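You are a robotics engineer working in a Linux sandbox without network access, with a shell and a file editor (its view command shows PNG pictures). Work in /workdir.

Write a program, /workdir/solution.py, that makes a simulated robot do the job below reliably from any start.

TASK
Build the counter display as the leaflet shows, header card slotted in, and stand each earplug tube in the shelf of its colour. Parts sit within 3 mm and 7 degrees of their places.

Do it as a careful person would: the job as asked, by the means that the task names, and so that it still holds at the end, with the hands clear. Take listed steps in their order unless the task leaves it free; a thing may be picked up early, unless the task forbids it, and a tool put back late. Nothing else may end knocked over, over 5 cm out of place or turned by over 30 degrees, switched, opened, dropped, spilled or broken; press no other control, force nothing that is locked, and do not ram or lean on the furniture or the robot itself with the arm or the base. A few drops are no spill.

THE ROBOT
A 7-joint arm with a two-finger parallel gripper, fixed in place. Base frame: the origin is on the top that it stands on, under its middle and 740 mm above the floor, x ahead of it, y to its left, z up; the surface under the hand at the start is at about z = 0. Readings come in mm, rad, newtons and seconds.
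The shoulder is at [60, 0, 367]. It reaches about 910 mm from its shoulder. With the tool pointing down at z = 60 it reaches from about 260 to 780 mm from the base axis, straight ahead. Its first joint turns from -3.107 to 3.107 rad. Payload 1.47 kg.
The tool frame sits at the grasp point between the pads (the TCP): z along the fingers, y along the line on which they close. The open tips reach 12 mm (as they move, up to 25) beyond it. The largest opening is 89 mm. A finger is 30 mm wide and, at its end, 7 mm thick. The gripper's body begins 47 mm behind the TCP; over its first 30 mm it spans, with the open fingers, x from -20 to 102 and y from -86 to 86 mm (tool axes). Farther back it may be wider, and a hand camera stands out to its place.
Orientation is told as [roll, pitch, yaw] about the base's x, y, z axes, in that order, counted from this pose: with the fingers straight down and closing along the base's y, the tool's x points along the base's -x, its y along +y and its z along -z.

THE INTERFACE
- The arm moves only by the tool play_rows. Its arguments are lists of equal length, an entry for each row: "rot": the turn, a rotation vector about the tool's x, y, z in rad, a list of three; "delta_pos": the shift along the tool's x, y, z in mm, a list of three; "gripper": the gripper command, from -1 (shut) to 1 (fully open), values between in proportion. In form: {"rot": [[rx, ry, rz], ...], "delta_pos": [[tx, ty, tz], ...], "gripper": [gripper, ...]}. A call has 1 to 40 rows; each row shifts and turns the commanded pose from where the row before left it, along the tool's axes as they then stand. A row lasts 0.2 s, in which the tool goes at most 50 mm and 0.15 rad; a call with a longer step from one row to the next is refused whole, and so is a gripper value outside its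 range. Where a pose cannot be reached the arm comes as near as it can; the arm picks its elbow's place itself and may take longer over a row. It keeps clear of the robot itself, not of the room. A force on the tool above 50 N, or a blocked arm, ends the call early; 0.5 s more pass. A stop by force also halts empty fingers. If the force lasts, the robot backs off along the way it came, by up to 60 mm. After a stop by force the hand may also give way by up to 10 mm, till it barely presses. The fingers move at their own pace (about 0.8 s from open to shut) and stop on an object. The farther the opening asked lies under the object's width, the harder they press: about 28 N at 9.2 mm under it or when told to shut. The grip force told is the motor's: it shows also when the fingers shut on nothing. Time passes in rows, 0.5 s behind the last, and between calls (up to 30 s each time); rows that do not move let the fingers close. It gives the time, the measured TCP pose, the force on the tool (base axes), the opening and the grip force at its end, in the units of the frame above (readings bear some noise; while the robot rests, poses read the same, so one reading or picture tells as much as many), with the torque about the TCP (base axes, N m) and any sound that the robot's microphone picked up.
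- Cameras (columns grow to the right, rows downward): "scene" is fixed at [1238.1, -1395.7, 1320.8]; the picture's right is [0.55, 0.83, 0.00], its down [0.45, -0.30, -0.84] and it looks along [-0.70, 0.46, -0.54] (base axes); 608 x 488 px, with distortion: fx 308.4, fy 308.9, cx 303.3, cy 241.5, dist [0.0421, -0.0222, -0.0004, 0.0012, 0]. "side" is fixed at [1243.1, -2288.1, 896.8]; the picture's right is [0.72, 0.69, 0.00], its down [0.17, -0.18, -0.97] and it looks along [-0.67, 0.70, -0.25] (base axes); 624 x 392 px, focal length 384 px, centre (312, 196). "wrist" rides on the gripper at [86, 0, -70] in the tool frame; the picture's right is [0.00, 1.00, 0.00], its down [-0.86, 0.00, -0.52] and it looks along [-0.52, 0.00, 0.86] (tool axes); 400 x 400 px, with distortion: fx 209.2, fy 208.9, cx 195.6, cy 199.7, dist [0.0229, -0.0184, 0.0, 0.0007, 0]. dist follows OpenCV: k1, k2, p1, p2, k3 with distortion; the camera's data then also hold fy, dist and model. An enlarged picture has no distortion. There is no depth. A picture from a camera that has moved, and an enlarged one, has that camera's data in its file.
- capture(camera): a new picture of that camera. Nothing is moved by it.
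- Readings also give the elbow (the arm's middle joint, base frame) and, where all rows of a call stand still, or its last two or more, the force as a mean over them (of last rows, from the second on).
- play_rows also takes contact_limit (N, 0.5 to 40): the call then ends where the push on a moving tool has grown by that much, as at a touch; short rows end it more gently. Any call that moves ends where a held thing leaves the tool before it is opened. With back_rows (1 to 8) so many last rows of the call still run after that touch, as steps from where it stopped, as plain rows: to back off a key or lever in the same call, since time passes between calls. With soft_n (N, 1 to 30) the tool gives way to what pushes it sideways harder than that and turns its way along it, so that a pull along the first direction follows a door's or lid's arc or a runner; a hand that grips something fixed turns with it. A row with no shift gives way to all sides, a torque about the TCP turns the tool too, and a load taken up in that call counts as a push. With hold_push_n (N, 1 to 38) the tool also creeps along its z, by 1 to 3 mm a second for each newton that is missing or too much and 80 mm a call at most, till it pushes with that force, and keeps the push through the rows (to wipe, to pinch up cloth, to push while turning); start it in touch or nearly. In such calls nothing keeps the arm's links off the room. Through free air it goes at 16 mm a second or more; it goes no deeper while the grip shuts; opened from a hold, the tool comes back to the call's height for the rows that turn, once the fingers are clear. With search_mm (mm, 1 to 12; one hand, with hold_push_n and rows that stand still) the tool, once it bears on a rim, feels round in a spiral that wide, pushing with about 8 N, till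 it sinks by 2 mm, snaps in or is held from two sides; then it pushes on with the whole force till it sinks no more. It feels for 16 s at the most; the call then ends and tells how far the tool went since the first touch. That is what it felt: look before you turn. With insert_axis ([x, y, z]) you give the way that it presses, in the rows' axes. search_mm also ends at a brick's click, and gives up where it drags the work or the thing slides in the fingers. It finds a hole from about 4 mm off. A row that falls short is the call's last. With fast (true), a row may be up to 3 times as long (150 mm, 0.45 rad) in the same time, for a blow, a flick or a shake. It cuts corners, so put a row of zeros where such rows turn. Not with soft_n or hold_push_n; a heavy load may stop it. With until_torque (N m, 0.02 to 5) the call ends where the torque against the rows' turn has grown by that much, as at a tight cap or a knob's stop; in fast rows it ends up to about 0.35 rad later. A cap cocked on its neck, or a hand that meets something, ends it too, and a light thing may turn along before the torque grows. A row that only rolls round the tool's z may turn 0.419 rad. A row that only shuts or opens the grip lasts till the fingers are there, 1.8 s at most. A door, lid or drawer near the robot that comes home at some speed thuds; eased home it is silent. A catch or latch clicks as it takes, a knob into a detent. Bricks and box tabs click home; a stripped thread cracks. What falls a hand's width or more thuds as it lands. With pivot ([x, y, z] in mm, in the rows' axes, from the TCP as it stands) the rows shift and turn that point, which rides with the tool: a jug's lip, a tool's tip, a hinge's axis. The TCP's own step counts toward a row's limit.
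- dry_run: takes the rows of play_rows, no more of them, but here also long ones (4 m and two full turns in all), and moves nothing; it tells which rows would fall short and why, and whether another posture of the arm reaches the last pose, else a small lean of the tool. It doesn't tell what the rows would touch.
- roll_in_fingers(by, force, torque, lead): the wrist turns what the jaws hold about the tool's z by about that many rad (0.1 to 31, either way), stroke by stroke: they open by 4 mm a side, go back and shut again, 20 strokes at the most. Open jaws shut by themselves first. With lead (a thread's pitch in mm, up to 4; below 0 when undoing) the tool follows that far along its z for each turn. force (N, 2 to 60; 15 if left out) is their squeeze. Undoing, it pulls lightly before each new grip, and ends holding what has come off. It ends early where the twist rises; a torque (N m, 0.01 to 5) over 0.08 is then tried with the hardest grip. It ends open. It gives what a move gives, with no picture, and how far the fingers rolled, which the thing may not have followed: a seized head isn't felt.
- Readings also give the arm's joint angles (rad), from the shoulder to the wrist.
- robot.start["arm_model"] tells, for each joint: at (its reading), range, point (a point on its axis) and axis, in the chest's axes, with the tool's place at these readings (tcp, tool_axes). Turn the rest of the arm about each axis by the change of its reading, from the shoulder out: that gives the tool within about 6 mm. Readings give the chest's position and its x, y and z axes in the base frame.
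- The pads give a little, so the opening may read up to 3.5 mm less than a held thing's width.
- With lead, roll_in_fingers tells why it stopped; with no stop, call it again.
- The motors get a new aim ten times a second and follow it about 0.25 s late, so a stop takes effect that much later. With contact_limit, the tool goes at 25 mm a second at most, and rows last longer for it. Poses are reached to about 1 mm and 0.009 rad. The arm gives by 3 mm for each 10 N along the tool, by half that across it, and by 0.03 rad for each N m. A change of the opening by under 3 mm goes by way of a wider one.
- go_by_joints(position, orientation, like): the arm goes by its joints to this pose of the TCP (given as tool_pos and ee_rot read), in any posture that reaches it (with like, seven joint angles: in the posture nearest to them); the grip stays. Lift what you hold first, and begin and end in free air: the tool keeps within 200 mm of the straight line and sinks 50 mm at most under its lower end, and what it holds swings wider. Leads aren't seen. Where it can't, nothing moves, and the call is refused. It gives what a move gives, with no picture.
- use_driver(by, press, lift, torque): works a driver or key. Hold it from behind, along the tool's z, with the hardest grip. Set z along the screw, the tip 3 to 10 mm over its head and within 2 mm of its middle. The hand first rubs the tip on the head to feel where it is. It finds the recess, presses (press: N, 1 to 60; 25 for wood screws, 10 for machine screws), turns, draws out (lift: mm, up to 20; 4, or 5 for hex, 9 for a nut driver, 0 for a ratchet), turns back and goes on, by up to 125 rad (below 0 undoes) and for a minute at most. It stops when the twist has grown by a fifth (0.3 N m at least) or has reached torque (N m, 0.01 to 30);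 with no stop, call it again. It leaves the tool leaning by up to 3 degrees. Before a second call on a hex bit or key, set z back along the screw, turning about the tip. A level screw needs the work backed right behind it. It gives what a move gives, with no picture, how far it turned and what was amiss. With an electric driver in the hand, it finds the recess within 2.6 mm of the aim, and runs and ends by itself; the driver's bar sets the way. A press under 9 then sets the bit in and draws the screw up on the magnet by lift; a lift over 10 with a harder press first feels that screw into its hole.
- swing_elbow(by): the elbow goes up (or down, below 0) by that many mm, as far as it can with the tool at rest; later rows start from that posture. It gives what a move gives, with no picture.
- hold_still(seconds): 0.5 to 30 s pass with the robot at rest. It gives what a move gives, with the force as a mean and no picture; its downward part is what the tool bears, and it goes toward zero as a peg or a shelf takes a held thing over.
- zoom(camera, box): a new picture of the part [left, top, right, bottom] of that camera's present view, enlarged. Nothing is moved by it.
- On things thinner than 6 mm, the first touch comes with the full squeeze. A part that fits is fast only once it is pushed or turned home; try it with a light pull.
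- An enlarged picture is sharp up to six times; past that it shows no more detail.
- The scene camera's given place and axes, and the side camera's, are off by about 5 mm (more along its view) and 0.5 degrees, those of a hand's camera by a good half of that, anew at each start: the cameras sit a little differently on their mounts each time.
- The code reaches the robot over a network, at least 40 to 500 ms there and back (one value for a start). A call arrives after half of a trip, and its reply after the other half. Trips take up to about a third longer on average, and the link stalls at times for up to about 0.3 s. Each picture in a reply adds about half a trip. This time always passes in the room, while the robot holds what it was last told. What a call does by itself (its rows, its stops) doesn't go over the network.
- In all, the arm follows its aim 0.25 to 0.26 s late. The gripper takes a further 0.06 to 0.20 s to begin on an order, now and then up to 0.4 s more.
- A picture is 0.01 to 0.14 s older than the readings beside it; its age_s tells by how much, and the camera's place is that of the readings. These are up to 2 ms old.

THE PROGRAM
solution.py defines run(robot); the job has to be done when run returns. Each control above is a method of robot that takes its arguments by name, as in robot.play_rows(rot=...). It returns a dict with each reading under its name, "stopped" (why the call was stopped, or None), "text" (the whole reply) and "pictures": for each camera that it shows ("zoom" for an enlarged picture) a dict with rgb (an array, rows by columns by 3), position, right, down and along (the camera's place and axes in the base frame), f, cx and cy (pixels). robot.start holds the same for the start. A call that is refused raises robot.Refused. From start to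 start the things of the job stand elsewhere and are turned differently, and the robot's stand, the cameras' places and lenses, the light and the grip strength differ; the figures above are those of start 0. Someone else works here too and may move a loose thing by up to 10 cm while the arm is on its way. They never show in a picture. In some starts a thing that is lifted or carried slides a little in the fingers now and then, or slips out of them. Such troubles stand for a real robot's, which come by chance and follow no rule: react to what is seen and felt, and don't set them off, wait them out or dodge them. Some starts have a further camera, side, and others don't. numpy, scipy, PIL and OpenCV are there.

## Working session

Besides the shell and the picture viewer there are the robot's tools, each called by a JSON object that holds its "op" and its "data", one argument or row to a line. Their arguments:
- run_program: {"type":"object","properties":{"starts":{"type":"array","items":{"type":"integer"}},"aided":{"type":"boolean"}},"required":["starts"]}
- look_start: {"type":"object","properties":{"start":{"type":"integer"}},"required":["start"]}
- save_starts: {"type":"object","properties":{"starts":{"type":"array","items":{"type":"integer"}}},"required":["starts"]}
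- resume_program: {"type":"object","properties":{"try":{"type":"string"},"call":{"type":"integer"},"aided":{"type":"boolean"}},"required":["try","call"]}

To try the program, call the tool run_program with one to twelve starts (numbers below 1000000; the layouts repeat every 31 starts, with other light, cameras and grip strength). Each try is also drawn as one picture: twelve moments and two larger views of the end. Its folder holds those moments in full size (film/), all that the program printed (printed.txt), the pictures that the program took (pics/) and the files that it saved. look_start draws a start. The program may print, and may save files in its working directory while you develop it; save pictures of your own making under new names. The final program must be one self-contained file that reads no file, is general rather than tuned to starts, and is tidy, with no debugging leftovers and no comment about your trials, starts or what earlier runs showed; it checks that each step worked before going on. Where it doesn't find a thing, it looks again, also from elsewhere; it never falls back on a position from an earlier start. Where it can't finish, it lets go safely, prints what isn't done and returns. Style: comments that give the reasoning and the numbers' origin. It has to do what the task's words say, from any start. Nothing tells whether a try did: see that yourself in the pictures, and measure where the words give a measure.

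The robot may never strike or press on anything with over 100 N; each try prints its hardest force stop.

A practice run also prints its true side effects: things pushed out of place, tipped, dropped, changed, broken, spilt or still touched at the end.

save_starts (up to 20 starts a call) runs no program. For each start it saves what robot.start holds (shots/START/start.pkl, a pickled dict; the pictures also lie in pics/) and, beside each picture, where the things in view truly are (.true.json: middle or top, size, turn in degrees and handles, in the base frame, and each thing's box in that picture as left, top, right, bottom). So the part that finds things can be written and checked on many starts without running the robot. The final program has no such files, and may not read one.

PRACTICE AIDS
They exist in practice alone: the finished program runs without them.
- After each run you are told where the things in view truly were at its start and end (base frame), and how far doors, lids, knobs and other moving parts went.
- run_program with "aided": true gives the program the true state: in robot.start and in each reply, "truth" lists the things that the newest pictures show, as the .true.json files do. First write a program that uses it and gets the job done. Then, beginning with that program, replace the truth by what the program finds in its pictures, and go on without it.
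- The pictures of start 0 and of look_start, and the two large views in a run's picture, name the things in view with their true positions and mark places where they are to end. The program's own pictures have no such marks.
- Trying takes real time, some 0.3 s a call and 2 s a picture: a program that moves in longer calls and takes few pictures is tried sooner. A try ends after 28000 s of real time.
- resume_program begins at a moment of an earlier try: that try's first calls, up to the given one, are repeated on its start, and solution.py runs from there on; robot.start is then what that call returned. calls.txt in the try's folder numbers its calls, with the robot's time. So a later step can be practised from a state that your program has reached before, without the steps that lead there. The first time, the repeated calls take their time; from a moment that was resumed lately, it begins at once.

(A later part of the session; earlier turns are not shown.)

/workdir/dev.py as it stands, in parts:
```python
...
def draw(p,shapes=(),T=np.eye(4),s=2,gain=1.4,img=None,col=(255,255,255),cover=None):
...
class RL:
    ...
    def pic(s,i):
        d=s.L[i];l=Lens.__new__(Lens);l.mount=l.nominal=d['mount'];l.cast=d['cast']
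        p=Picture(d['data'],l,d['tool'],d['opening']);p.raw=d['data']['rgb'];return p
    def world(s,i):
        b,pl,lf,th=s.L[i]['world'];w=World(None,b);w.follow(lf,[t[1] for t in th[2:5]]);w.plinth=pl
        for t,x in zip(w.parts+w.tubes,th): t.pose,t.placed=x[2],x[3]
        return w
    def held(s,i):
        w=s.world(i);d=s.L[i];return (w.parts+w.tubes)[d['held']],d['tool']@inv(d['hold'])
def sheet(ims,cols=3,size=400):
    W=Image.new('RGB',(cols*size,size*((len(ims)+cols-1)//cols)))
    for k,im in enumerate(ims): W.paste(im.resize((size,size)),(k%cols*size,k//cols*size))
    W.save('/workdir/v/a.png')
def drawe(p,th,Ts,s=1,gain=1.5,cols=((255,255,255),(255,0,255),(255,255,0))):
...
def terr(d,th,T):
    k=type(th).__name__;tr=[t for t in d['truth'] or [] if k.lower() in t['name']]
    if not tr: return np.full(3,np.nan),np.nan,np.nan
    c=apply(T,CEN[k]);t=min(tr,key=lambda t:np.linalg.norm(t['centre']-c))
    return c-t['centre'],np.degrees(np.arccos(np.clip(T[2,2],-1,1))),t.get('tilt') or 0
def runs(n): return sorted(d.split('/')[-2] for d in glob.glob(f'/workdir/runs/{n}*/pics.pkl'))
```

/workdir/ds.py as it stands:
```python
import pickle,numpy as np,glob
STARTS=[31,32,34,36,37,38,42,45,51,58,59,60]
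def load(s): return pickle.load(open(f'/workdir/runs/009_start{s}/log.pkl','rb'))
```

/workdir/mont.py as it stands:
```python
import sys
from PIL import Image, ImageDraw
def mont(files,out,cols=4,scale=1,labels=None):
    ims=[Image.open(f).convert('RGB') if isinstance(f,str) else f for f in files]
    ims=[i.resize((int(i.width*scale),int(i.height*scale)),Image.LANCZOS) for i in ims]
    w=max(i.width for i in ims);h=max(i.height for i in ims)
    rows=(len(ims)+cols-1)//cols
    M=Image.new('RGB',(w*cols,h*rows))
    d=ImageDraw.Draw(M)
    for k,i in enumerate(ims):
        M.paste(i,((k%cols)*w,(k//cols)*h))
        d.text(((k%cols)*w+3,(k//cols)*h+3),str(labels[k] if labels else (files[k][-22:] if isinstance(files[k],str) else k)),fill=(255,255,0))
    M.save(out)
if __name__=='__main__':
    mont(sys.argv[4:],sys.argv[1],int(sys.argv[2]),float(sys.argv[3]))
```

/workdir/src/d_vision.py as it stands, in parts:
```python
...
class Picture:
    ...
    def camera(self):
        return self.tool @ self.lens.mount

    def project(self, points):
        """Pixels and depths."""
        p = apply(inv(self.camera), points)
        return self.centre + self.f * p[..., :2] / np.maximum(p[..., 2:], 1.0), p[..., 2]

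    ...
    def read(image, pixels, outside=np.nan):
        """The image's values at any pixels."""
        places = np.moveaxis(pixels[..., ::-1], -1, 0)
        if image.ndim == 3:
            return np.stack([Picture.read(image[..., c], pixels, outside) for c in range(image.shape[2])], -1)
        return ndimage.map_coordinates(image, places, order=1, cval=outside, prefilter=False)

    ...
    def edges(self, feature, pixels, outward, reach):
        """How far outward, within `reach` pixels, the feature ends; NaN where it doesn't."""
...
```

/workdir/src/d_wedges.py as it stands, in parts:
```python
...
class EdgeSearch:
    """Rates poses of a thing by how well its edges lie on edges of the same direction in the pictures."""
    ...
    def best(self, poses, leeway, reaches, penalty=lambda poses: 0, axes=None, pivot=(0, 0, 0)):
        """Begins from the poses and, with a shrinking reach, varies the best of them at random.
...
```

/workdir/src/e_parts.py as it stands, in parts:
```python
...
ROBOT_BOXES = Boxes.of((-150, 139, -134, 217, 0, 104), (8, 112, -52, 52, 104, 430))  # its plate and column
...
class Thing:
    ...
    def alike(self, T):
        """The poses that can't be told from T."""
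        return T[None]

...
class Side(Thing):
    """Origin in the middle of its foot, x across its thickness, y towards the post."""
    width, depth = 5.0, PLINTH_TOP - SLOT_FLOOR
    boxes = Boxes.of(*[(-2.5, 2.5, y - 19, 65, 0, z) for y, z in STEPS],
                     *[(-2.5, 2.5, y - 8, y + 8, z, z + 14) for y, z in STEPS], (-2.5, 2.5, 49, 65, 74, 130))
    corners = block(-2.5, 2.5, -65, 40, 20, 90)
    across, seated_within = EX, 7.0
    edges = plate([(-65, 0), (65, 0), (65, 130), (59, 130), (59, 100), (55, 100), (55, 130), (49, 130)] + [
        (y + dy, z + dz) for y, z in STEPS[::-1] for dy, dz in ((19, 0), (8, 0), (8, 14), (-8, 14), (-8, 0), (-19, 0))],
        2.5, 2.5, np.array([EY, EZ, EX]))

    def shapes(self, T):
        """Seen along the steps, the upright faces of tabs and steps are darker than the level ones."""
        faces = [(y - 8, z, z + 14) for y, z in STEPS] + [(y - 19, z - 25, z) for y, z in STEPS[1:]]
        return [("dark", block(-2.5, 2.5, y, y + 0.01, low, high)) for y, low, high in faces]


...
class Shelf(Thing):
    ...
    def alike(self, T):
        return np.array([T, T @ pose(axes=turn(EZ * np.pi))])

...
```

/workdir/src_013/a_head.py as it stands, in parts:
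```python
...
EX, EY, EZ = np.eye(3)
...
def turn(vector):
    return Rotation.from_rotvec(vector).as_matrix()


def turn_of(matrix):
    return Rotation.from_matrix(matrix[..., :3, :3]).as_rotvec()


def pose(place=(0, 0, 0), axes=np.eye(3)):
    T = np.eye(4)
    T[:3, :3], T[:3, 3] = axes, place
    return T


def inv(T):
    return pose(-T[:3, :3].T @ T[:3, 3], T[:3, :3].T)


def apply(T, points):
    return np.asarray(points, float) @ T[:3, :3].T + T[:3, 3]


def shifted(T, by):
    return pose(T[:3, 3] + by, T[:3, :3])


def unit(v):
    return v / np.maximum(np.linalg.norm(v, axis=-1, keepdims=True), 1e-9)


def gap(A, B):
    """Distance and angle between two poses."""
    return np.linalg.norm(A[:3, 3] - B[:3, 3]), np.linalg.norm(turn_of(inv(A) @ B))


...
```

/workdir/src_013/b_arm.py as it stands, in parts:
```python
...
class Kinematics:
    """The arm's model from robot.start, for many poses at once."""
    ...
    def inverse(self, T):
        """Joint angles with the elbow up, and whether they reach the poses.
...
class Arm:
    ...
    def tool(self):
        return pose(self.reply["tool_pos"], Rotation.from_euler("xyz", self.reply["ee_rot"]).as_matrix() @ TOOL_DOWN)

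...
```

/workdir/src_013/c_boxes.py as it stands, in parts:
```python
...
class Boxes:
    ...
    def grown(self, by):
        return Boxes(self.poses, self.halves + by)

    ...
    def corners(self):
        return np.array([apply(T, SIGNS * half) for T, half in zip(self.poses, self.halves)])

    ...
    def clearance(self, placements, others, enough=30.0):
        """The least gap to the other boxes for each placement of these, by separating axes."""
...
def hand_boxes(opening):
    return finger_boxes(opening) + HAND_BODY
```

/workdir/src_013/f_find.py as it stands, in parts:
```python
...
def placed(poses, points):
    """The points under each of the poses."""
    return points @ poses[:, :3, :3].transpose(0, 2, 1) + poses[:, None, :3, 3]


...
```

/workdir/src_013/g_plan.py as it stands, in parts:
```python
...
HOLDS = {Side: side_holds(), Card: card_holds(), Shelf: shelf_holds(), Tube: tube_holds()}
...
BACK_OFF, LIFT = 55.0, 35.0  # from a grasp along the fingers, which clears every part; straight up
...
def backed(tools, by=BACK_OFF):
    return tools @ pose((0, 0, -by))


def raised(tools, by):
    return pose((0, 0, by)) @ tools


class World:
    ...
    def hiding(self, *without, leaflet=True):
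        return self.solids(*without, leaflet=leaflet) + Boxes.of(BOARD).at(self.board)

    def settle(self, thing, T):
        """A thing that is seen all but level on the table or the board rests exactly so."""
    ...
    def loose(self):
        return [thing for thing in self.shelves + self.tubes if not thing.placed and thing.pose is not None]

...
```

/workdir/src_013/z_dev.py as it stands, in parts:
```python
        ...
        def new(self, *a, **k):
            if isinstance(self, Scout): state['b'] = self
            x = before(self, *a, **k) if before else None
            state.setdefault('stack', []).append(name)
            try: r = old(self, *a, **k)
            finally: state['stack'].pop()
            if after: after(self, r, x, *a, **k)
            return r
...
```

```bash
cd /workdir; cat > t.py <<'E'
from dev import *
def inhand(p,th,E):
    S=EdgeSearch([p],th);tool=p.tool;grip=tool@pose((0,0,10));rg=np.random.default_rng(0);n=30000
    size=np.ptp(th.corners,axis=0).max()
    piv=rg.standard_cauchy(n)*(0.25 if size<60 else .06)
    down=-EZ@tool[:3,:3]
    sh=rg.normal(0,1,(n,3))*[1,0,1]*(1+4*np.minimum(1,np.abs(piv)*2))[:,None]+np.outer(rg.exponential(6,n),down*[1,0,1])
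    D=np.tile(np.eye(4),(n,1,1));D[:,:3,:3]=turn(np.outer(piv,EY));D[:,:3,3]=sh
    seeds=grip@D@inv(grip)@E
    pv=apply(inv(E),grip[:3,3]);lw=(1,.15,1,0.002,2/size,0.002)
    def pen(P):
        D=inv(grip)@P@inv(E)@grip;a=np.abs(turn_of(D)[:,1]);s=D[:,:3,3];fall=np.maximum(0,s@down)
        return 3*np.log1p(a/.03)+1.5*np.log1p(fall/2)+3*np.log1p((np.linalg.norm(s-np.outer(fall,down),axis=1)/(1+8*a))**2)+(s[:,1]/.6)**2
    still=S.best(E[None],np.array(lw)*[.5,1,.5,1,.5,1],(.8,.6,.4,.3),pen,axes=tool[:3,:3],pivot=pv)
    free=S.best(seeds,lw,(2,1.6,1.3,1,.8,.6,.5,.4,.3),pen,axes=tool[:3,:3],pivot=pv)
    return still,free
for kind in sys.argv[1:]:
 A=[];print(kind)
 for run in runs('013'):
  R=RL(run)
  for i,d in enumerate(R.L):
    if d['tag']!='look_in_hand': continue
    th,E=R.held(i)
    if type(th).__name__!=kind: continue
    p=R.pic(i);t0=time.time();st,fr=inhand(p,th,E)
    o=f"{run[9:]}#{i}"
    for nm,T,f in (('E',E,None),('st',st.pose,st),('fr',fr.pose,fr)):
        e,a,b=terr(d,th,T);o+=f" |{nm} {np.linalg.norm(e):.1f} {a-b:.0f}"+(f" {f.found:.0f}/{f.sought:.0f}" if f else '')
    A.append((np.linalg.norm(terr(d,th,E)[0]),np.linalg.norm(terr(d,th,fr.pose)[0]),st.share,fr.share,fr.found-st.found))
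    if (A[-1][0]>2 and kind!='Tube') or A[-1][1]>2 or abs(a-b)>2: print(o,f'{time.time()-t0:.1f}s')
 A=np.array(A);g=A[A[:,0]<1.5];print(len(A),len(g),"unmoved: errE errFree stShare frShare gain\n",np.percentile(g,[0,50,100],axis=0))
E
python3 t.py Side Shelf Card Tube
```

```text
Side
100#17 |E 1.2 0 |st 1.0 0 92/252 |fr 2.0 1 117/276 0.8s
100#19 |E 0.3 0 |st 0.4 0 94/252 |fr 3.8 2 122/302 0.8s
107#17 |E 4.2 -1 |st 4.2 -1 93/261 |fr 1.4 0 164/377 0.8s
112#17 |E 19.4 0 |st 19.4 0 71/258 |fr 0.8 0 182/418 0.8s
112#19 |E 18.5 -2 |st 18.4 -2 72/256 |fr 2.9 -1 174/400 0.8s
112#21 |E 16.3 0 |st 16.2 0 76/249 |fr 5.0 1 187/408 0.8s
112#23 |E 15.2 0 |st 15.0 1 85/249 |fr 1.6 1 183/398 0.8s
120#24 |E 0.3 0 |st 0.4 0 106/249 |fr 4.1 1 119/271 0.6s
121#17 |E 0.9 0 |st 1.3 0 113/372 |fr 3.3 1 153/405 0.9s
122#16 |E 0.4 0 |st 0.6 0 82/269 |fr 4.9 5 174/423 0.7s
122#18 |E 0.2 0 |st 0.2 0 73/269 |fr 5.3 1 169/397 0.7s
94#15 |E 0.6 0 |st 0.5 0 93/250 |fr 3.0 0 108/264 0.7s
99#15 |E 0.5 0 |st 0.7 0 101/251 |fr 4.6 1 114/263 0.7s
25 20 unmoved: errE errFree stShare frShare gain
 [[ 0.19  0.57  0.27  0.38  7.  ]
 [ 0.57  1.38  0.39  0.42 27.14]
 [ 1.15  5.33  0.45  0.49 96.07]]
Shelf
104#29 |E 4.2 -16 |st 3.9 -16 42/470 |fr 0.5 -10 151/467 0.5s
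104#30 |E 0.7 -15 |st 1.0 -15 149/465 |fr 0.5 -14 154/463 0.4s
104#32 |E 3.7 0 |st 3.5 0 110/417 |fr 0.7 1 203/421 0.4s
94#33 |E 5.0 0 |st 4.5 0 61/388 |fr 1.0 0 192/402 0.5s
96#22 |E 3.8 -4 |st 4.2 -4 36/542 |fr 3.1 -3 74/541 0.7s
96#23 |E 1.2 -3 |st 1.3 -3 224/460 |fr 1.1 -2 278/577 0.5s
34 28 unmoved: errE errFree stShare frShare gain
 [[ 0.24  0.27  0.32  0.33 -2.64]
 [ 0.75  0.78  0.46  0.47  6.02]
 [ 1.39  1.61  0.49  0.63 87.31]]
Card
122#29 |E 0.2 0 |st 0.1 0 80/295 |fr 0.9 3 98/303 0.4s
96#36 |E 0.2 0 |st 0.4 0 95/297 |fr 2.0 3 105/300 0.5s
8 8 unmoved: errE errFree stShare frShare gain
 [[ 0.23  0.54  0.27  0.32  1.23]
 [ 0.63  0.81  0.35  0.36  5.37]
 [ 0.8   2.04  0.36  0.38 48.4 ]]
Tube
100#177 |E 3.3 -1 |st 3.0 -1 58/119 |fr 2.9 -0 70/138 0.4s
100#182 |E 2.5 -1 |st 2.3 -0 57/145 |fr 2.8 0 75/153 0.4s
107#42 |E 27.5 -122 |st 27.5 -122 12/125 |fr 14.3 -70 74/172 0.4s
120#19 |E 1.0 -1 |st 1.2 0 63/104 |fr 0.7 2 82/138 0.5s
120#20 |E 2.2 -4 |st 1.9 -3 76/135 |fr 1.6 -3 77/138 0.5s
70 52 unmoved: errE errFree stShare frShare gain
 [[ 0.13  0.15  0.49  0.52 -3.88]
 [ 0.65  0.7   0.6   0.61  4.46]
 [ 1.46  1.29  0.71  0.71 29.19]]
```

```bash
cd /workdir; python3 - <<'E'
s=open('t.py').read()
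s=s.replace("S=EdgeSearch([p],th);","S=EdgeSearch([p],th)\n    if th.width<10: S.edges=S.edges[np.abs(S.edges[:,3:6]@th.across)>.9].copy();S.edges[:,14]*=4\n    ")
open('t.py','w').write(s)
E
python3 t.py Side Card; cat > t2.py <<'E'
from dev import *
R=RL('013_start104');ims=[]
for i in (28,29,30):
    d=R.L[i];p=R.pic(i);print(d['tag'],d['opening'],[ (t['centre'],t.get('tilt')) for t in d['truth'] if 'shelf' in t['name']])
    ims.append(drawe(p,R.held(i)[0],[R.held(i)[1]]) if i>28 else draw(p,s=1))
sheet(ims)
E
python3 t2.py; grep -B3 -A8 "again #28" runs/013_start104/log.txt | cut -c1-150
```

```text
Side
100#17 |E 1.2 0 |st 1.0 0 73/320 |fr 36.9 19 111/300 0.2s
100#19 |E 0.3 0 |st 0.7 0 70/320 |fr 2.6 2 108/320 0.2s
107#17 |E 4.2 -1 |st 3.9 -1 42/320 |fr 3.0 2 109/290 0.2s
107#19 |E 0.4 0 |st 0.4 0 104/310 |fr 3.0 2 125/310 0.2s
112#17 |E 19.4 0 |st 19.6 0 14/320 |fr 0.7 2 129/300 0.2s
112#19 |E 18.5 -2 |st 18.6 -2 18/320 |fr 1.5 1 132/300 0.2s
112#21 |E 16.3 0 |st 16.0 0 27/320 |fr 1.1 0 130/320 0.2s
112#23 |E 15.2 0 |st 15.0 1 35/320 |fr 1.2 0 130/270 0.2s
121#17 |E 0.9 0 |st 1.0 0 69/280 |fr 2.3 0 92/270 0.2s
122#18 |E 0.2 0 |st 0.5 0 34/320 |fr 33.1 24 114/380 0.2s
94#15 |E 0.6 0 |st 0.3 0 61/320 |fr 3.1 0 105/320 0.2s
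96#17 |E 0.6 0 |st 0.6 0 72/320 |fr 3.0 0 105/320 0.2s
96#19 |E 0.5 0 |st 0.5 0 82/320 |fr 3.5 0 112/320 0.2s
99#15 |E 0.5 0 |st 1.0 0 83/320 |fr 4.7 1 106/320 0.2s
25 20 unmoved: errE errFree stShare frShare gain
 [[ 0.19  0.68  0.11  0.3   3.25]
 [ 0.57  1.84  0.25  0.34 29.8 ]
 [ 1.15 36.9   0.36  0.42 79.93]]
Card
100#30 |E 0.5 0 |st 0.4 0 11/48 |fr 4.4 5 30/60 0.2s
104#46 |E 0.7 0 |st 0.8 0 9/36 |fr 6.3 10 24/60 0.1s
107#30 |E 0.7 0 |st 0.5 0 8/36 |fr 3.8 6 17/48 0.1s
120#47 |E 0.8 0 |st 1.0 0 9/48 |fr 5.4 8 21/48 0.1s
122#29 |E 0.2 0 |st 0.3 0 9/48 |fr 3.8 6 18/60 0.1s
94#44 |E 0.6 0 |st 0.5 0 8/36 |fr 6.0 8 27/60 0.2s
96#36 |E 0.2 0 |st 0.3 0 9/36 |fr 3.2 6 23/60 0.1s
98#42 |E 0.7 0 |st 0.7 0 9/36 |fr 5.3 9 17/48 0.1s
8 8 unmoved: errE errFree stShare frShare gain
 [[ 0.23  3.16  0.18  0.29  8.76]
 [ 0.63  4.86  0.23  0.39 12.43]
 [ 0.8   6.34  0.26  0.51 19.77]]
pick/look_again 47.4 [([235.0, -120.0, 47.0], 0), ([273.0, -120.0, 72.0], 0), ([240.0, -345.0, 19.0], 0)]
look_in_hand 36.8 [([235.0, -120.0, 47.0], 0), ([273.0, -120.0, 72.0], 0), ([311.0, -121.0, 138.0], 16)]
look_in_hand 36.8 [([235.0, -120.0, 47.0], 0), ([274.0, -120.0, 72.0], 0), ([311.0, -120.0, 133.0], 15)]
   238   home True -1.2 [ 0.3  0.1 -1.2]
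   248   sits #27 green shelf True [ 0.8 -7.  72.6] tilt0 yaw-0 [err [ 0.4 -0.2  0.6] tilt 0/0] plinth [0.4 1.3 0.1] ti
   248 PICK blue shelf [225.2 -40.   18.1] tilt5 yaw-180 tool [225.2 -38.1  40.9] tilt5v yaw-180 cost 0.3 open 47.0 
   263   again #28 286/292 [-0.2  0.3  0.7] [err [-0.4 -0.2 -0.3] tilt 4/0]
   269   picked 34.4
   269 PUT blue shelf final [ 0.5 31.3 97.6] tilt0 yaw180 tool [  0.5  31.3 120.3] tilt0v yaw180
   274   inhand #29 184/551 38 used [ 0.  -0.4 -4.5] 5.5 [err [-0.6  0.2  0.4] tilt 6/16]
   274 PUT blue shelf final [ 0.5 31.3 97.6] tilt0 yaw-0 tool [ -1.3  30.9 115.7] tilt5v yaw-0
   284   inhand #30 379/502 38 used [0. 0. 0.] 0.0 [err [-0.   0.2  0.7] tilt 0/15]
   289     push  z -0.1 F [-3.9, 0.1, 13.4]
   292   home False 2.4 [1.3 0.8 2.3]
   294 !!!! Trying again: the blue shelf did not go into its place.
```

View /workdir/v/a.png

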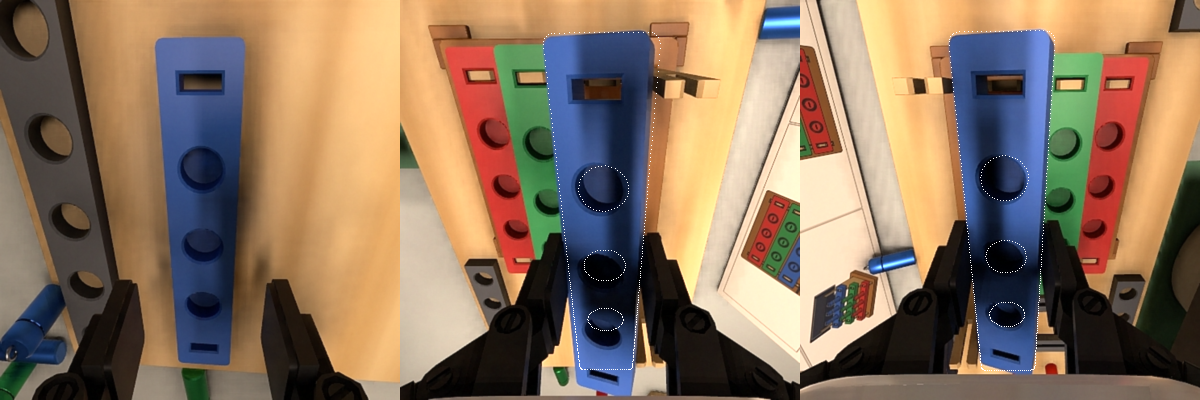

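```bash
cd /workdir; cat > t2.py <<'E'
from dev import *
from PIL import ImageDraw
W=Image.new('RGB',(1400,900));D=ImageDraw.Draw(W);k=0
for run,i in (('96',17),('122',18),('99',15),('100',17),('112',15),('94',15),('121',17)):
    R=RL('013_start'+run);p=R.pic(i);th,T=R.held(i)
    e=th.edges[np.abs(th.edges[:,3])>.9];eye=apply(inv(T),p.camera[:3,3])
    f=sum(((eye-e[:,:3])*n).sum(1)>0 for n in (e[:,6:9],e[:,9:12]));e=e[(f>=e[:,12])&(f<=e[:,13])][::2]
    px=p.project(apply(T,e[:,:3]*[0,1,1]))[0];c=int(px[:,0].mean())
    im=np.clip(p.raw[10:235,c-15:c+15]*1.5,0,255).astype(np.uint8)
    W.paste(Image.fromarray(im).resize((120,900),Image.BICUBIC),(200*k,0))
    for u,q in zip(px,e):
        y=(u[1]-10+.5)*4;D.line((200*k+95,y,200*k+130,y),fill=(255,255,255));D.text((200*k+133,y-5),f"{q[1]:.0f},{q[2]:.0f}")
    k+=1;print(eye)
W.save('v/a.png')
E
python3 t2.py
```

```text
[  1.62 -69.85 153.75]
[ -1.34 -80.95 138.51]
[ -0.31 -70.16 154.92]
[  0.09 -71.16 152.35]
[ -1.86 -64.95 143.6 ]
[ -1.24 -68.98 148.57]
[  4.98 -66.95 153.5 ]
```

View /workdir/v/a.png

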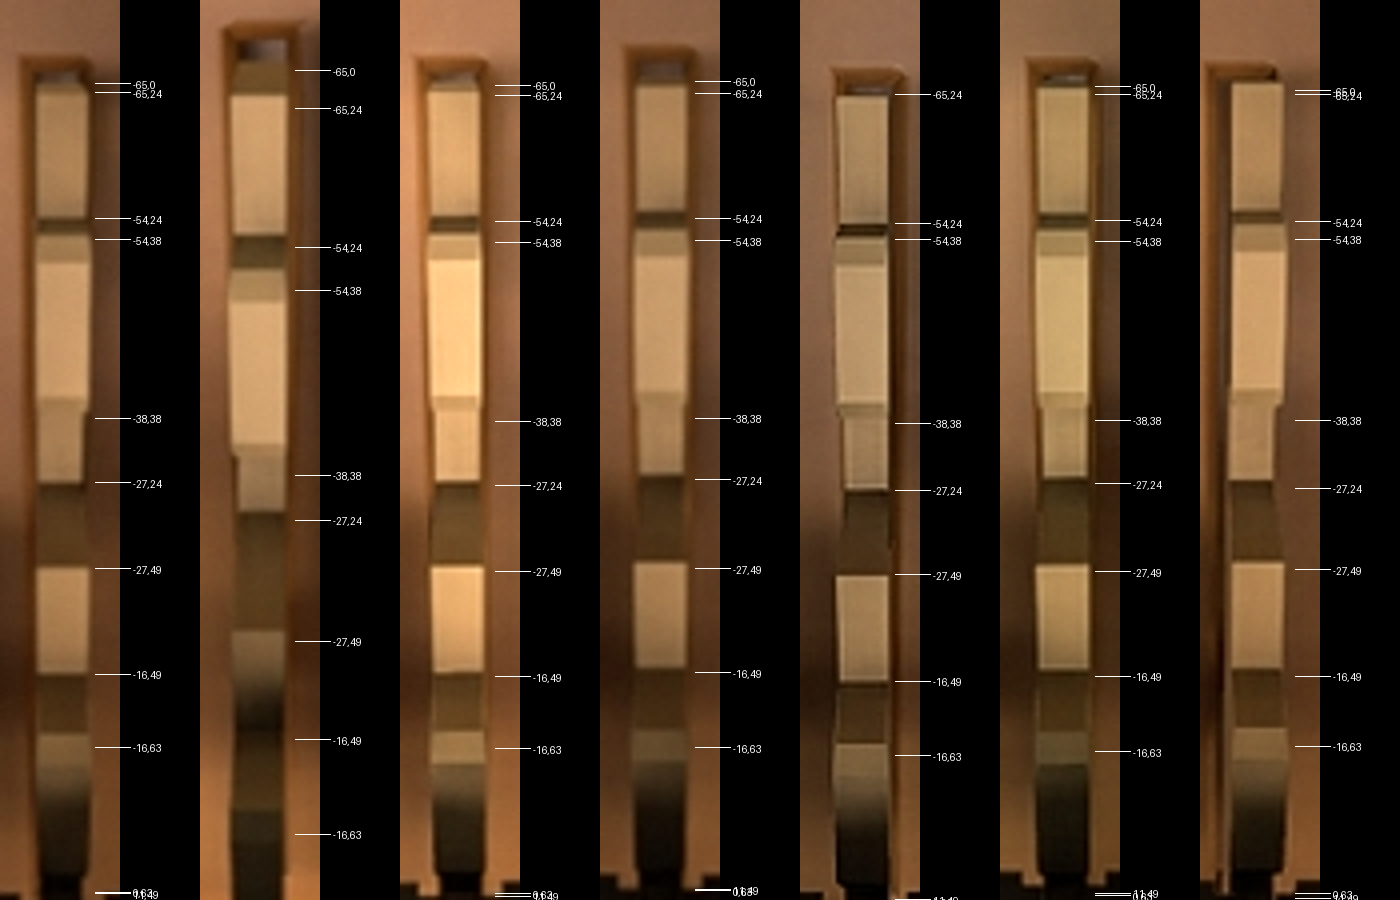

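```bash
cd /workdir; python3 - <<'E'
p='/workdir/src/e_parts.py';s=open(p).read()
s=s.replace('''for dy, dz in ((19, 0), (8, 0), (8, 14), (-8, 14), (-8, 0), (-19, 0))],
''','''
        for dy, dz in ((19, 0), (8, 0), (8, 12), (6, 14), (-6, 14), (-8, 12), (-8, 0), (-19, 0))],
''').replace("STEPS[::-1] \n","STEPS[::-1]\n")
open(p,'w').write(s)
s=open('t.py').read()
s=s.replace("S.edges[:,14]*=4","S.edges[:,14]*=2").replace("np.array(lw)*[.5,1,.5,1,.5,1],(.8,.6,.4,.3)","np.array(lw)*[1,1,.7,1,.5,1],(1.3,1,.8,.6,.4,.3)")
open('t.py','w').write(s)
E
python3 t.py Side
```

```text
Side
107#17 |E 4.2 -1 |st 5.5 -1 45/210 |fr 0.9 0 85/210 0.2s
112#17 |E 19.4 0 |st 19.7 1 17/210 |fr 1.0 0 105/205 0.2s
112#19 |E 18.5 -2 |st 19.1 -1 18/210 |fr 0.6 0 100/200 0.2s
112#21 |E 16.3 0 |st 17.2 1 24/210 |fr 0.2 0 91/210 0.2s
112#23 |E 15.2 0 |st 14.9 1 47/205 |fr 0.4 1 90/185 0.2s
25 20 unmoved: errE errFree stShare frShare gain
 [[ 0.19  0.11  0.29  0.33 -3.91]
 [ 0.57  0.63  0.39  0.4   0.63]
 [ 1.15  1.29  0.45  0.45  7.71]]
```

```bash
cd /workdir; cat > t2.py <<'E'
from dev import *
def tumbled(th,middle,spread,n,rg):
    P=np.tile(np.eye(4),(n,1,1))
    lean=np.clip(rg.standard_cauchy(n)*.12,-1.5,1.5);az=rg.uniform(0,2*np.pi,n)
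    flat=turn(np.outer(rg.choice([-1,1],n),np.cross(th.across,EZ))*np.pi/2)
    P[:,:3,:3]=turn(np.column_stack([np.cos(az),np.sin(az),0*az])*lean[:,None])@turn(np.outer(rg.uniform(0,2*np.pi,n),EZ))@flat
    pts=placed(P,th.boxes.corners().reshape(-1,3))
    P[:,:2,3]=middle[:2]+rg.normal(0,spread,(n,2))-pts.mean(1)[:,:2];P[:,2,3]=rg.uniform(0,27,n)-pts[...,2].min(1)
    return P
R=RL('013_start117');ii=[i for i,d in enumerate(R.L) if d['t']>104]
for k,use in ((0,range(8)),(8,range(8)),(16,range(8)),(0,(4,5,6,7))):
  P=[R.pic(ii[k+j]) for j in use];w=R.world(ii[k]);th=w.sides[0]
  S=EdgeSearch(P,th,w.hiding(th));t0=time.time()
  seeds=tumbled(th,apply(w.board,(-170,0,0)),70,100000,S.random)
  f=S.best(seeds,(1,1,1,.02,.02,.02),(7,6,5,4,3,2.5,2,1.5,1,1),pivot=np.array((0,20,45.)))
  e=[terr(R.L[ii[k+j]],th,f.pose) for j in use][-1]
  print(round(time.time()-t0),f.share,f.found,f.sought,e)
  if k==0: ims=[drawe(p,th,[f.pose],gain=1.2) for p in P[-3:]]
sheet(ims)
E
python3 t2.py
```

```text
10 0.338480185156836 1712.84890094836 5060.411143874509 (array([-0.68, -0.05,  1.43]), np.float64(83.59276446496594), 85)
10 0.314598012075228 1827.6384624686689 5809.440595039858 (array([-0.47,  0.02,  1.42]), np.float64(84.16092300509128), 85)
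10 0.32935754898170666 1983.2260244878125 6021.498613344265 (array([-0.43,  0.21,  0.7 ]), np.float64(84.82582374639472), 85)
5 0.35426983903085335 1279.905314373842 3612.797854525728 (array([-0.25, -0.06,  2.93]), np.float64(82.90893201167646), 85)
```

View /workdir/v/a.png

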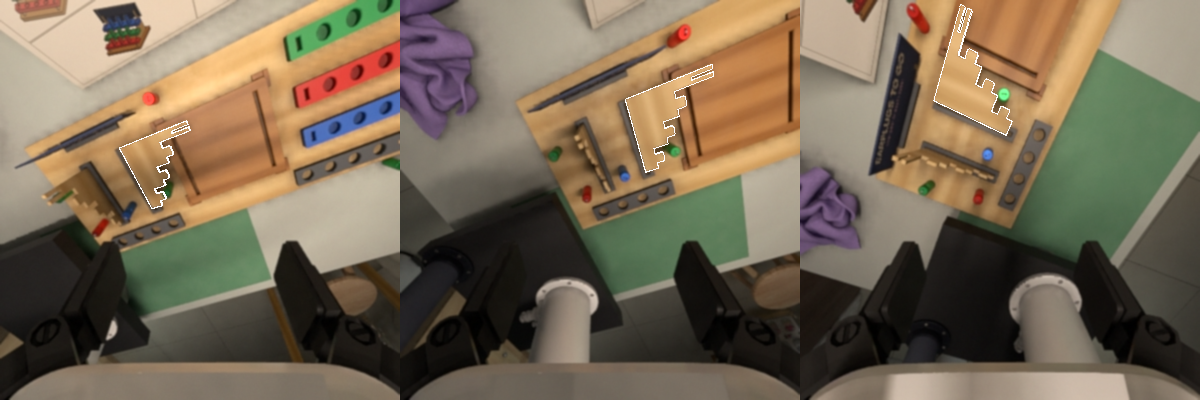

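```bash
cd /workdir
cat > t2.py <<'E'
from dev import *
A={};rg=np.random.default_rng(1)
for run in runs('013'):
  R=RL(run);last=None
  for i,d in enumerate(R.L):
    if d['tag']!='pick/look_again': continue
    w=R.world(i);p=R.pic(i);tip=(p.tool@pose((0,0,65)))[:3,3]
    th=min(w.loose(),key=lambda t:np.linalg.norm(t.pose[:3,3]-tip));F=th.pose
    if last is not None and gap(last,F)[0]<3 and rg.random()<.8: continue
    last=F
    resting=np.abs(w.settle(th,shifted(F,EZ))[2,3]-F[2,3])<1e-6
    size=np.ptp(th.corners,axis=0).max();sw=.0 if resting else 1/size
    lw=(1,1,0 if resting else .3,sw,sw,2/size)
    S=EdgeSearch([p],th,w.hiding(th))
    def go(F): return S.best(F[None],lw,(4,4,3,2.5,2,1.5,1,.7,.5,.3),axes=np.eye(3))
    f=go(F);e,a,b=terr(d,th,f.pose);e0=terr(d,th,F)[0]
    g=go(shifted(F,30*unit(rg.normal(size=3)*[1,1,0])))
    k=type(th).__name__+('' if resting else '*')
    A.setdefault(k,[]).append((np.hypot(*e0[:2]),np.hypot(*e[:2]),abs(e[2]),abs(a-b),f.share,f.sought,g.share if gap(g.pose,f.pose)[0]>4 else 0))
    if np.linalg.norm(e)>1.8 or f.share<.3: print(run[9:],i,th,resting,e0,e,round(a),b,round(f.share,2),round(f.sought))
for k,v in A.items(): print(k,len(v),'err0 errxy errz tilt share sought wrong\n',np.percentile(v,[0,50,90,100],axis=0))
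E
python3 t2.py
```

```text
107 44 blue tube False [-1.59 -0.9   5.2 ] [-2.78  1.51  5.12] 1 0 0.61 188
107 45 blue tube False [-2.88  2.46  4.94] [0.21 2.5  4.78] 1 0 0.57 191
120 61 green tube False [ 0.02 -0.12  7.51] [-2.26  0.79  6.89] 3 0 0.46 182
122 37 blue tube False [-0.    0.24 -0.55] [ 0.91  1.19 -1.2 ] 56 63 0.6 170
Shelf 25 err0 errxy errz tilt share sought wrong
 [[  0.12   0.09   0.5    0.     0.44 540.38   0.06]
 [  0.4    0.42   0.5    0.     0.49 542.43   0.18]
 [  0.63   0.81   0.5    0.     0.5  569.97   0.32]
 [  1.18   1.23   0.5    0.     0.52 571.55   0.38]]
Shelf* 6 err0 errxy errz tilt share sought wrong
 [[  0.06   0.43   0.26   0.19   0.4  526.81   0.04]
 [  0.29   0.55   0.61   0.92   0.5  545.74   0.18]
 [  0.55   0.67   0.73   2.76   0.53 679.99   0.27]
 [  0.72   0.71   0.76   4.33   0.55 792.13   0.31]]
Tube 52 err0 errxy errz tilt share sought wrong
 [[  0.07   0.05   0.     0.     0.61 130.01   0.03]
 [  0.46   0.45   0.     0.     0.71 192.02   0.1 ]
 [  1.     0.83   0.     0.     0.75 193.03   0.14]
 [  1.61   1.02   0.     0.     0.78 194.43   0.32]]
Tube* 28 err0 errxy errz tilt share sought wrong
 [[  0.12   0.14   0.13   0.06   0.46 140.22   0.06]
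 [  0.68   0.57   0.79   0.64   0.62 176.32   0.16]
 [  1.62   1.9    2.41   2.15   0.77 193.09   0.23]
 [  3.79   3.17   6.89   7.15   0.8  193.36   0.52]]
```

```bash
cd /workdir
cat >> dev.py <<'E'
KIN=Kinematics(pickle.load(open('/workdir/shots/0/start.pkl','rb')))
def why(w,th,top=6):
    solids=w.solids(th);frames=th.alike(th.pose);H=HOLDS[type(th)]
    tools=(frames[:,None]@np.array([h.tool for h in H])).reshape(-1,4,4)
    lean=np.arccos(np.clip(-tools[:,2,2],-1,1));tools=tools[lean<1.05];lean=lean[lean<1.05]
    wd=getattr(H[0],'width',None) or th.width;op=wd+8
    room=np.min([hand_boxes(g).clearance(P,solids+ROBOT_BOXES.grown(10),8) for P,g in ((tools,wd),(tools,op),(backed(tools,25),op),(backed(tools),op),(raised(tools,LIFT),wd))],0)
    h=np.min([hand_boxes(g).clearance(tools,w.floor,3) for g in (wd,op)],0)
    ik=[KIN.inverse(P)[1] for P in (tools,backed(tools),raised(tools,LIFT))]
    ok=np.all(ik,0)
    print(len(tools),'room ok',(room>1.5).sum(),'floor ok',(h>-.5).sum(),'ik',[x.sum() for x in ik],'room&floor',((room>1.5)&(h>-.5)).sum(),'all',((room>1.5)&(h>-.5)&ok).sum())
    m=np.minimum(room-1.5,h+.5)-50*~ok
    for k in np.argsort(-m)[:top]: print('  ',apply(inv(w.board),tools[k,:3,3]),'z',tools[k,:3,2]@w.board[:3,:3],'room %.1f floor %.1f'%(room[k],h[k]),ok[k])
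E
cat > t2.py <<'E'
from dev import *
ims=[]
for run,name in (('96','green tube'),('99','green shelf'),('120','green tube')):
    R=RL('013_start'+run);i=len(R.L)-3;w=R.world(i);w.kinematics=KIN
    print(run,'leaflet',apply(inv(w.board),w.leaflet[:3,3]),'robot',inv(w.board)[:3,3])
    for th in w.loose():
        if str(th)==name:
            L=inv(w.board)@th.pose;print(th,L[:3,3],L[:3,2],np.hypot(*th.pose[:2,3]),[terr(R.L[j],th,th.pose) for j in range(i-6,i-4)][-1]);why(w,th,3)
            c=[j for j in range(i-9,i) if (np.abs(R.pic(j).project(th.pose[:3,3])[0]-[200,130])<130).all()]
            p=R.pic(c[-1]);u=p.project(th.pose[:3,3])[0].astype(int)
            ims.append(drawe(p,th,[th.pose],s=3,gain=1.3).crop((u[0]*3-200,u[1]*3-200,u[0]*3+200,u[1]*3+200)))
sheet(ims)
E
python3 t2.py
```

```text
96 leaflet [ 41.33 179.55   0.02] robot [-469.83 -180.36   -0.03]
green tube [313.53 166.71   8.51] [-0.09  1.   -0.01] 856.7957470648324 (array([ 0.47, -0.45, -0.49]), np.float64(90.29645172732327), 90)
1404 room ok 647 floor ok 131 ik [np.int64(190), np.int64(297), np.int64(223)] room&floor 78 all 0
   [301.62 162.67  29.72] z [ 0.41  0.45 -0.79] room 8.0 floor -5.0 True
   [300.29 176.61  29.65] z [ 0.41  0.45 -0.79] room 0.0 floor -5.0 True
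   [300.86 170.63  29.68] z [ 0.41  0.45 -0.79] room 5.0 floor -5.0 True
99 leaflet [ -5.31 176.27   0.03] robot [-319.86 -280.39   -0.07]
green shelf [ 10.98 149.58   9.75] [ 0.01 -0.37  0.93] 542.5156291969623 (array([ 1.77, -0.1 , -5.19]), np.float64(21.929494116408428), 31)
3240 room ok 427 floor ok 0 ik [np.int64(3234), np.int64(3240), np.int64(3240)] room&floor 0 all 0
   [  7.6  146.38  35.75] z [ 0.14  0.1  -0.99] room 4.0 floor -3.0 True
   [-33.91 147.01  34.06] z [-0.    0.1  -0.99] room 4.0 floor -3.0 True
   [-17.82 145.72  37.32] z [ 0.28  0.09 -0.96] room 5.0 floor -3.0 True
120 leaflet [ -9.2  172.84   0.01] robot [-519.9  -130.36   -0.04]
green tube [218.85 165.13   9.22] [ 0.03  1.   -0.02] 795.6572268536543 (array([-0.9 ,  0.38,  0.18]), np.float64(90.9947211455498), 90)
1368 room ok 30 floor ok 240 ik [np.int64(413), np.int64(443), np.int64(429)] room&floor 0 all 0
   [218.52 154.04  32.87] z [ 0.02  0.73 -0.69] room -2.0 floor 3.0 True
   [218.69 159.52  31.86] z [ 0.02  0.57 -0.82] room -3.0 floor 2.0 True
   [218.8  163.52  31.73] z [ 0.01  0.4  -0.92] room -3.0 floor 2.0 True
```

View /workdir/v/a.png

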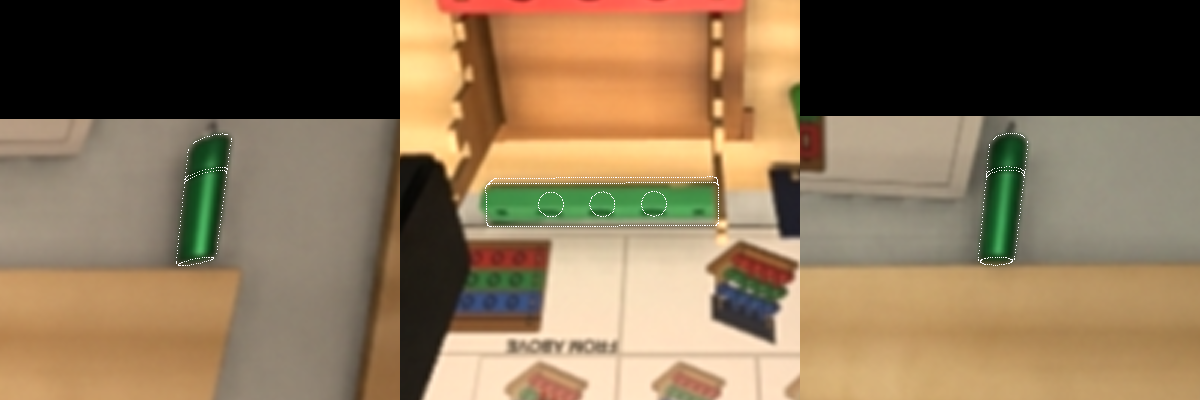

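```bash
cd /workdir; head -c 600 runs/013_start104/calls.txt; echo; grep -c . runs/013_start104/calls.txt; grep -i -m6 -B1 "refus" runs/013_start104/calls.txt | cut -c1-330; grep -h "REFUSED" runs/013_*/log.txt | cut -c8-120 | sort | uniq -c; grep -A2 -B2 "REFUSED" runs/013_start104/log.txt | grep -v LOCATE| cut -c1-120 | uniq -c | head -24
```

```text
1 1.2 s play_rows
2 2.3 s play_rows
3 4.6 s go_by_joints
4 6.1 s go_by_joints
5 8.4 s go_by_joints
6 9.4 s play_rows
7 9.5 s zoom
8 11.1 s go_by_joints
9 12.1 s play_rows
10 12.1 s zoom
11 13.4 s go_by_joints
12 14.5 s go_by_joints
13 15.5 s play_rows
14 15.6 s zoom
15 18.7 s go_by_joints
16 20.5 s go_by_joints
17 21.5 s play_rows
18 21.6 s zoom
19 23.7 s go_by_joints
20 25.8 s go_by_joints
21 26.8 s play_rows
22 26.9 s zoom
23 28.4 s go_by_joints
24 29.4 s play_rows
25 29.4 s zoom
26 30.9 s go_by_joints
27 32.3 s go_by_joints
28 33.3 s play_rows
29 33.4 s zoom
30 34.8 s go_by_joints
31 36.1 s
1059
     29    REFUSED go_by_joints it found no way there; nothing moved
      1     33    REFUSED go_by_joints it found no way there; nothing moved
      1     78   cap 9.5 [-102.4  163.    17. ] tilt68 yaw177 [err [0.1 0.  0.4] tilt 68/68]
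      1     83   cap -8.0 [ 333.7 -174.7    9.9] tilt88 yaw180 [err [-0.5 -0.1  0.8] tilt 92/90]
      1 --
      1    462   again #54 53/62 [-0.7  0.   0.3] [err [ 0.  -0.9  0.9] tilt 90/90]
      1    468 !!!! Trying again: it slipped out of the fingers.
      1    484    REFUSED go_by_joints it found no way there; nothing moved
      9    488    REFUSED go_by_joints it found no way there; nothing moved
      1    509   cap 7.5 [ 333.6 -174.8   10.2] tilt90 yaw0 [err [-0.6 -0.2  1.2] tilt 90/90]
      1    514   cap 7.8 [261.9  70.1  20.7] tilt89v yaw33 [err [0.3 0.3 0.6] tilt 91/90]
      1 --
      1    752 PICK blue tube [255.4  75.9  34.5] tilt0 yaw57 tool [255.4  75.9  59. ] tilt0v yaw-48 cost 4.0 open 31.0 
      1    766 !!!! Trying again: the blue tube is no longer where it was seen.
      1    784    REFUSED go_by_joints it found no way there; nothing moved
      1    806   cap -7.9 [366.6 -47.7   9.5] tilt89 yaw96 [err [-0.2 -0.2  0.5] tilt 91/90]
      1 --
      1    906 PICK blue tube [255.5  76.3  34.5] tilt0 yaw139 tool [255.5  76.3  59. ] tilt0v yaw-56 cost 4.0 open 31.0 
      1    916 !!!! Trying again: the blue tube is no longer where it was seen.
      1    932    REFUSED go_by_joints it found no way there; nothing moved
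      1    953   cap -8.8 [366.5 -47.8   9.6] tilt90 yaw96 [err [-0.3 -0.3  0.6] tilt 90/90]
      1 --
      1   1061 PICK blue tube [255.7  76.3  34.5] tilt0 yaw51 tool [255.7  76.3  59. ] tilt0v yaw-24 cost 4.0 open 31.0 
      1   1072 !!!! Trying again: the blue tube is no longer where it was seen.
      1   1088    REFUSED go_by_joints it found no way there; nothing moved
```

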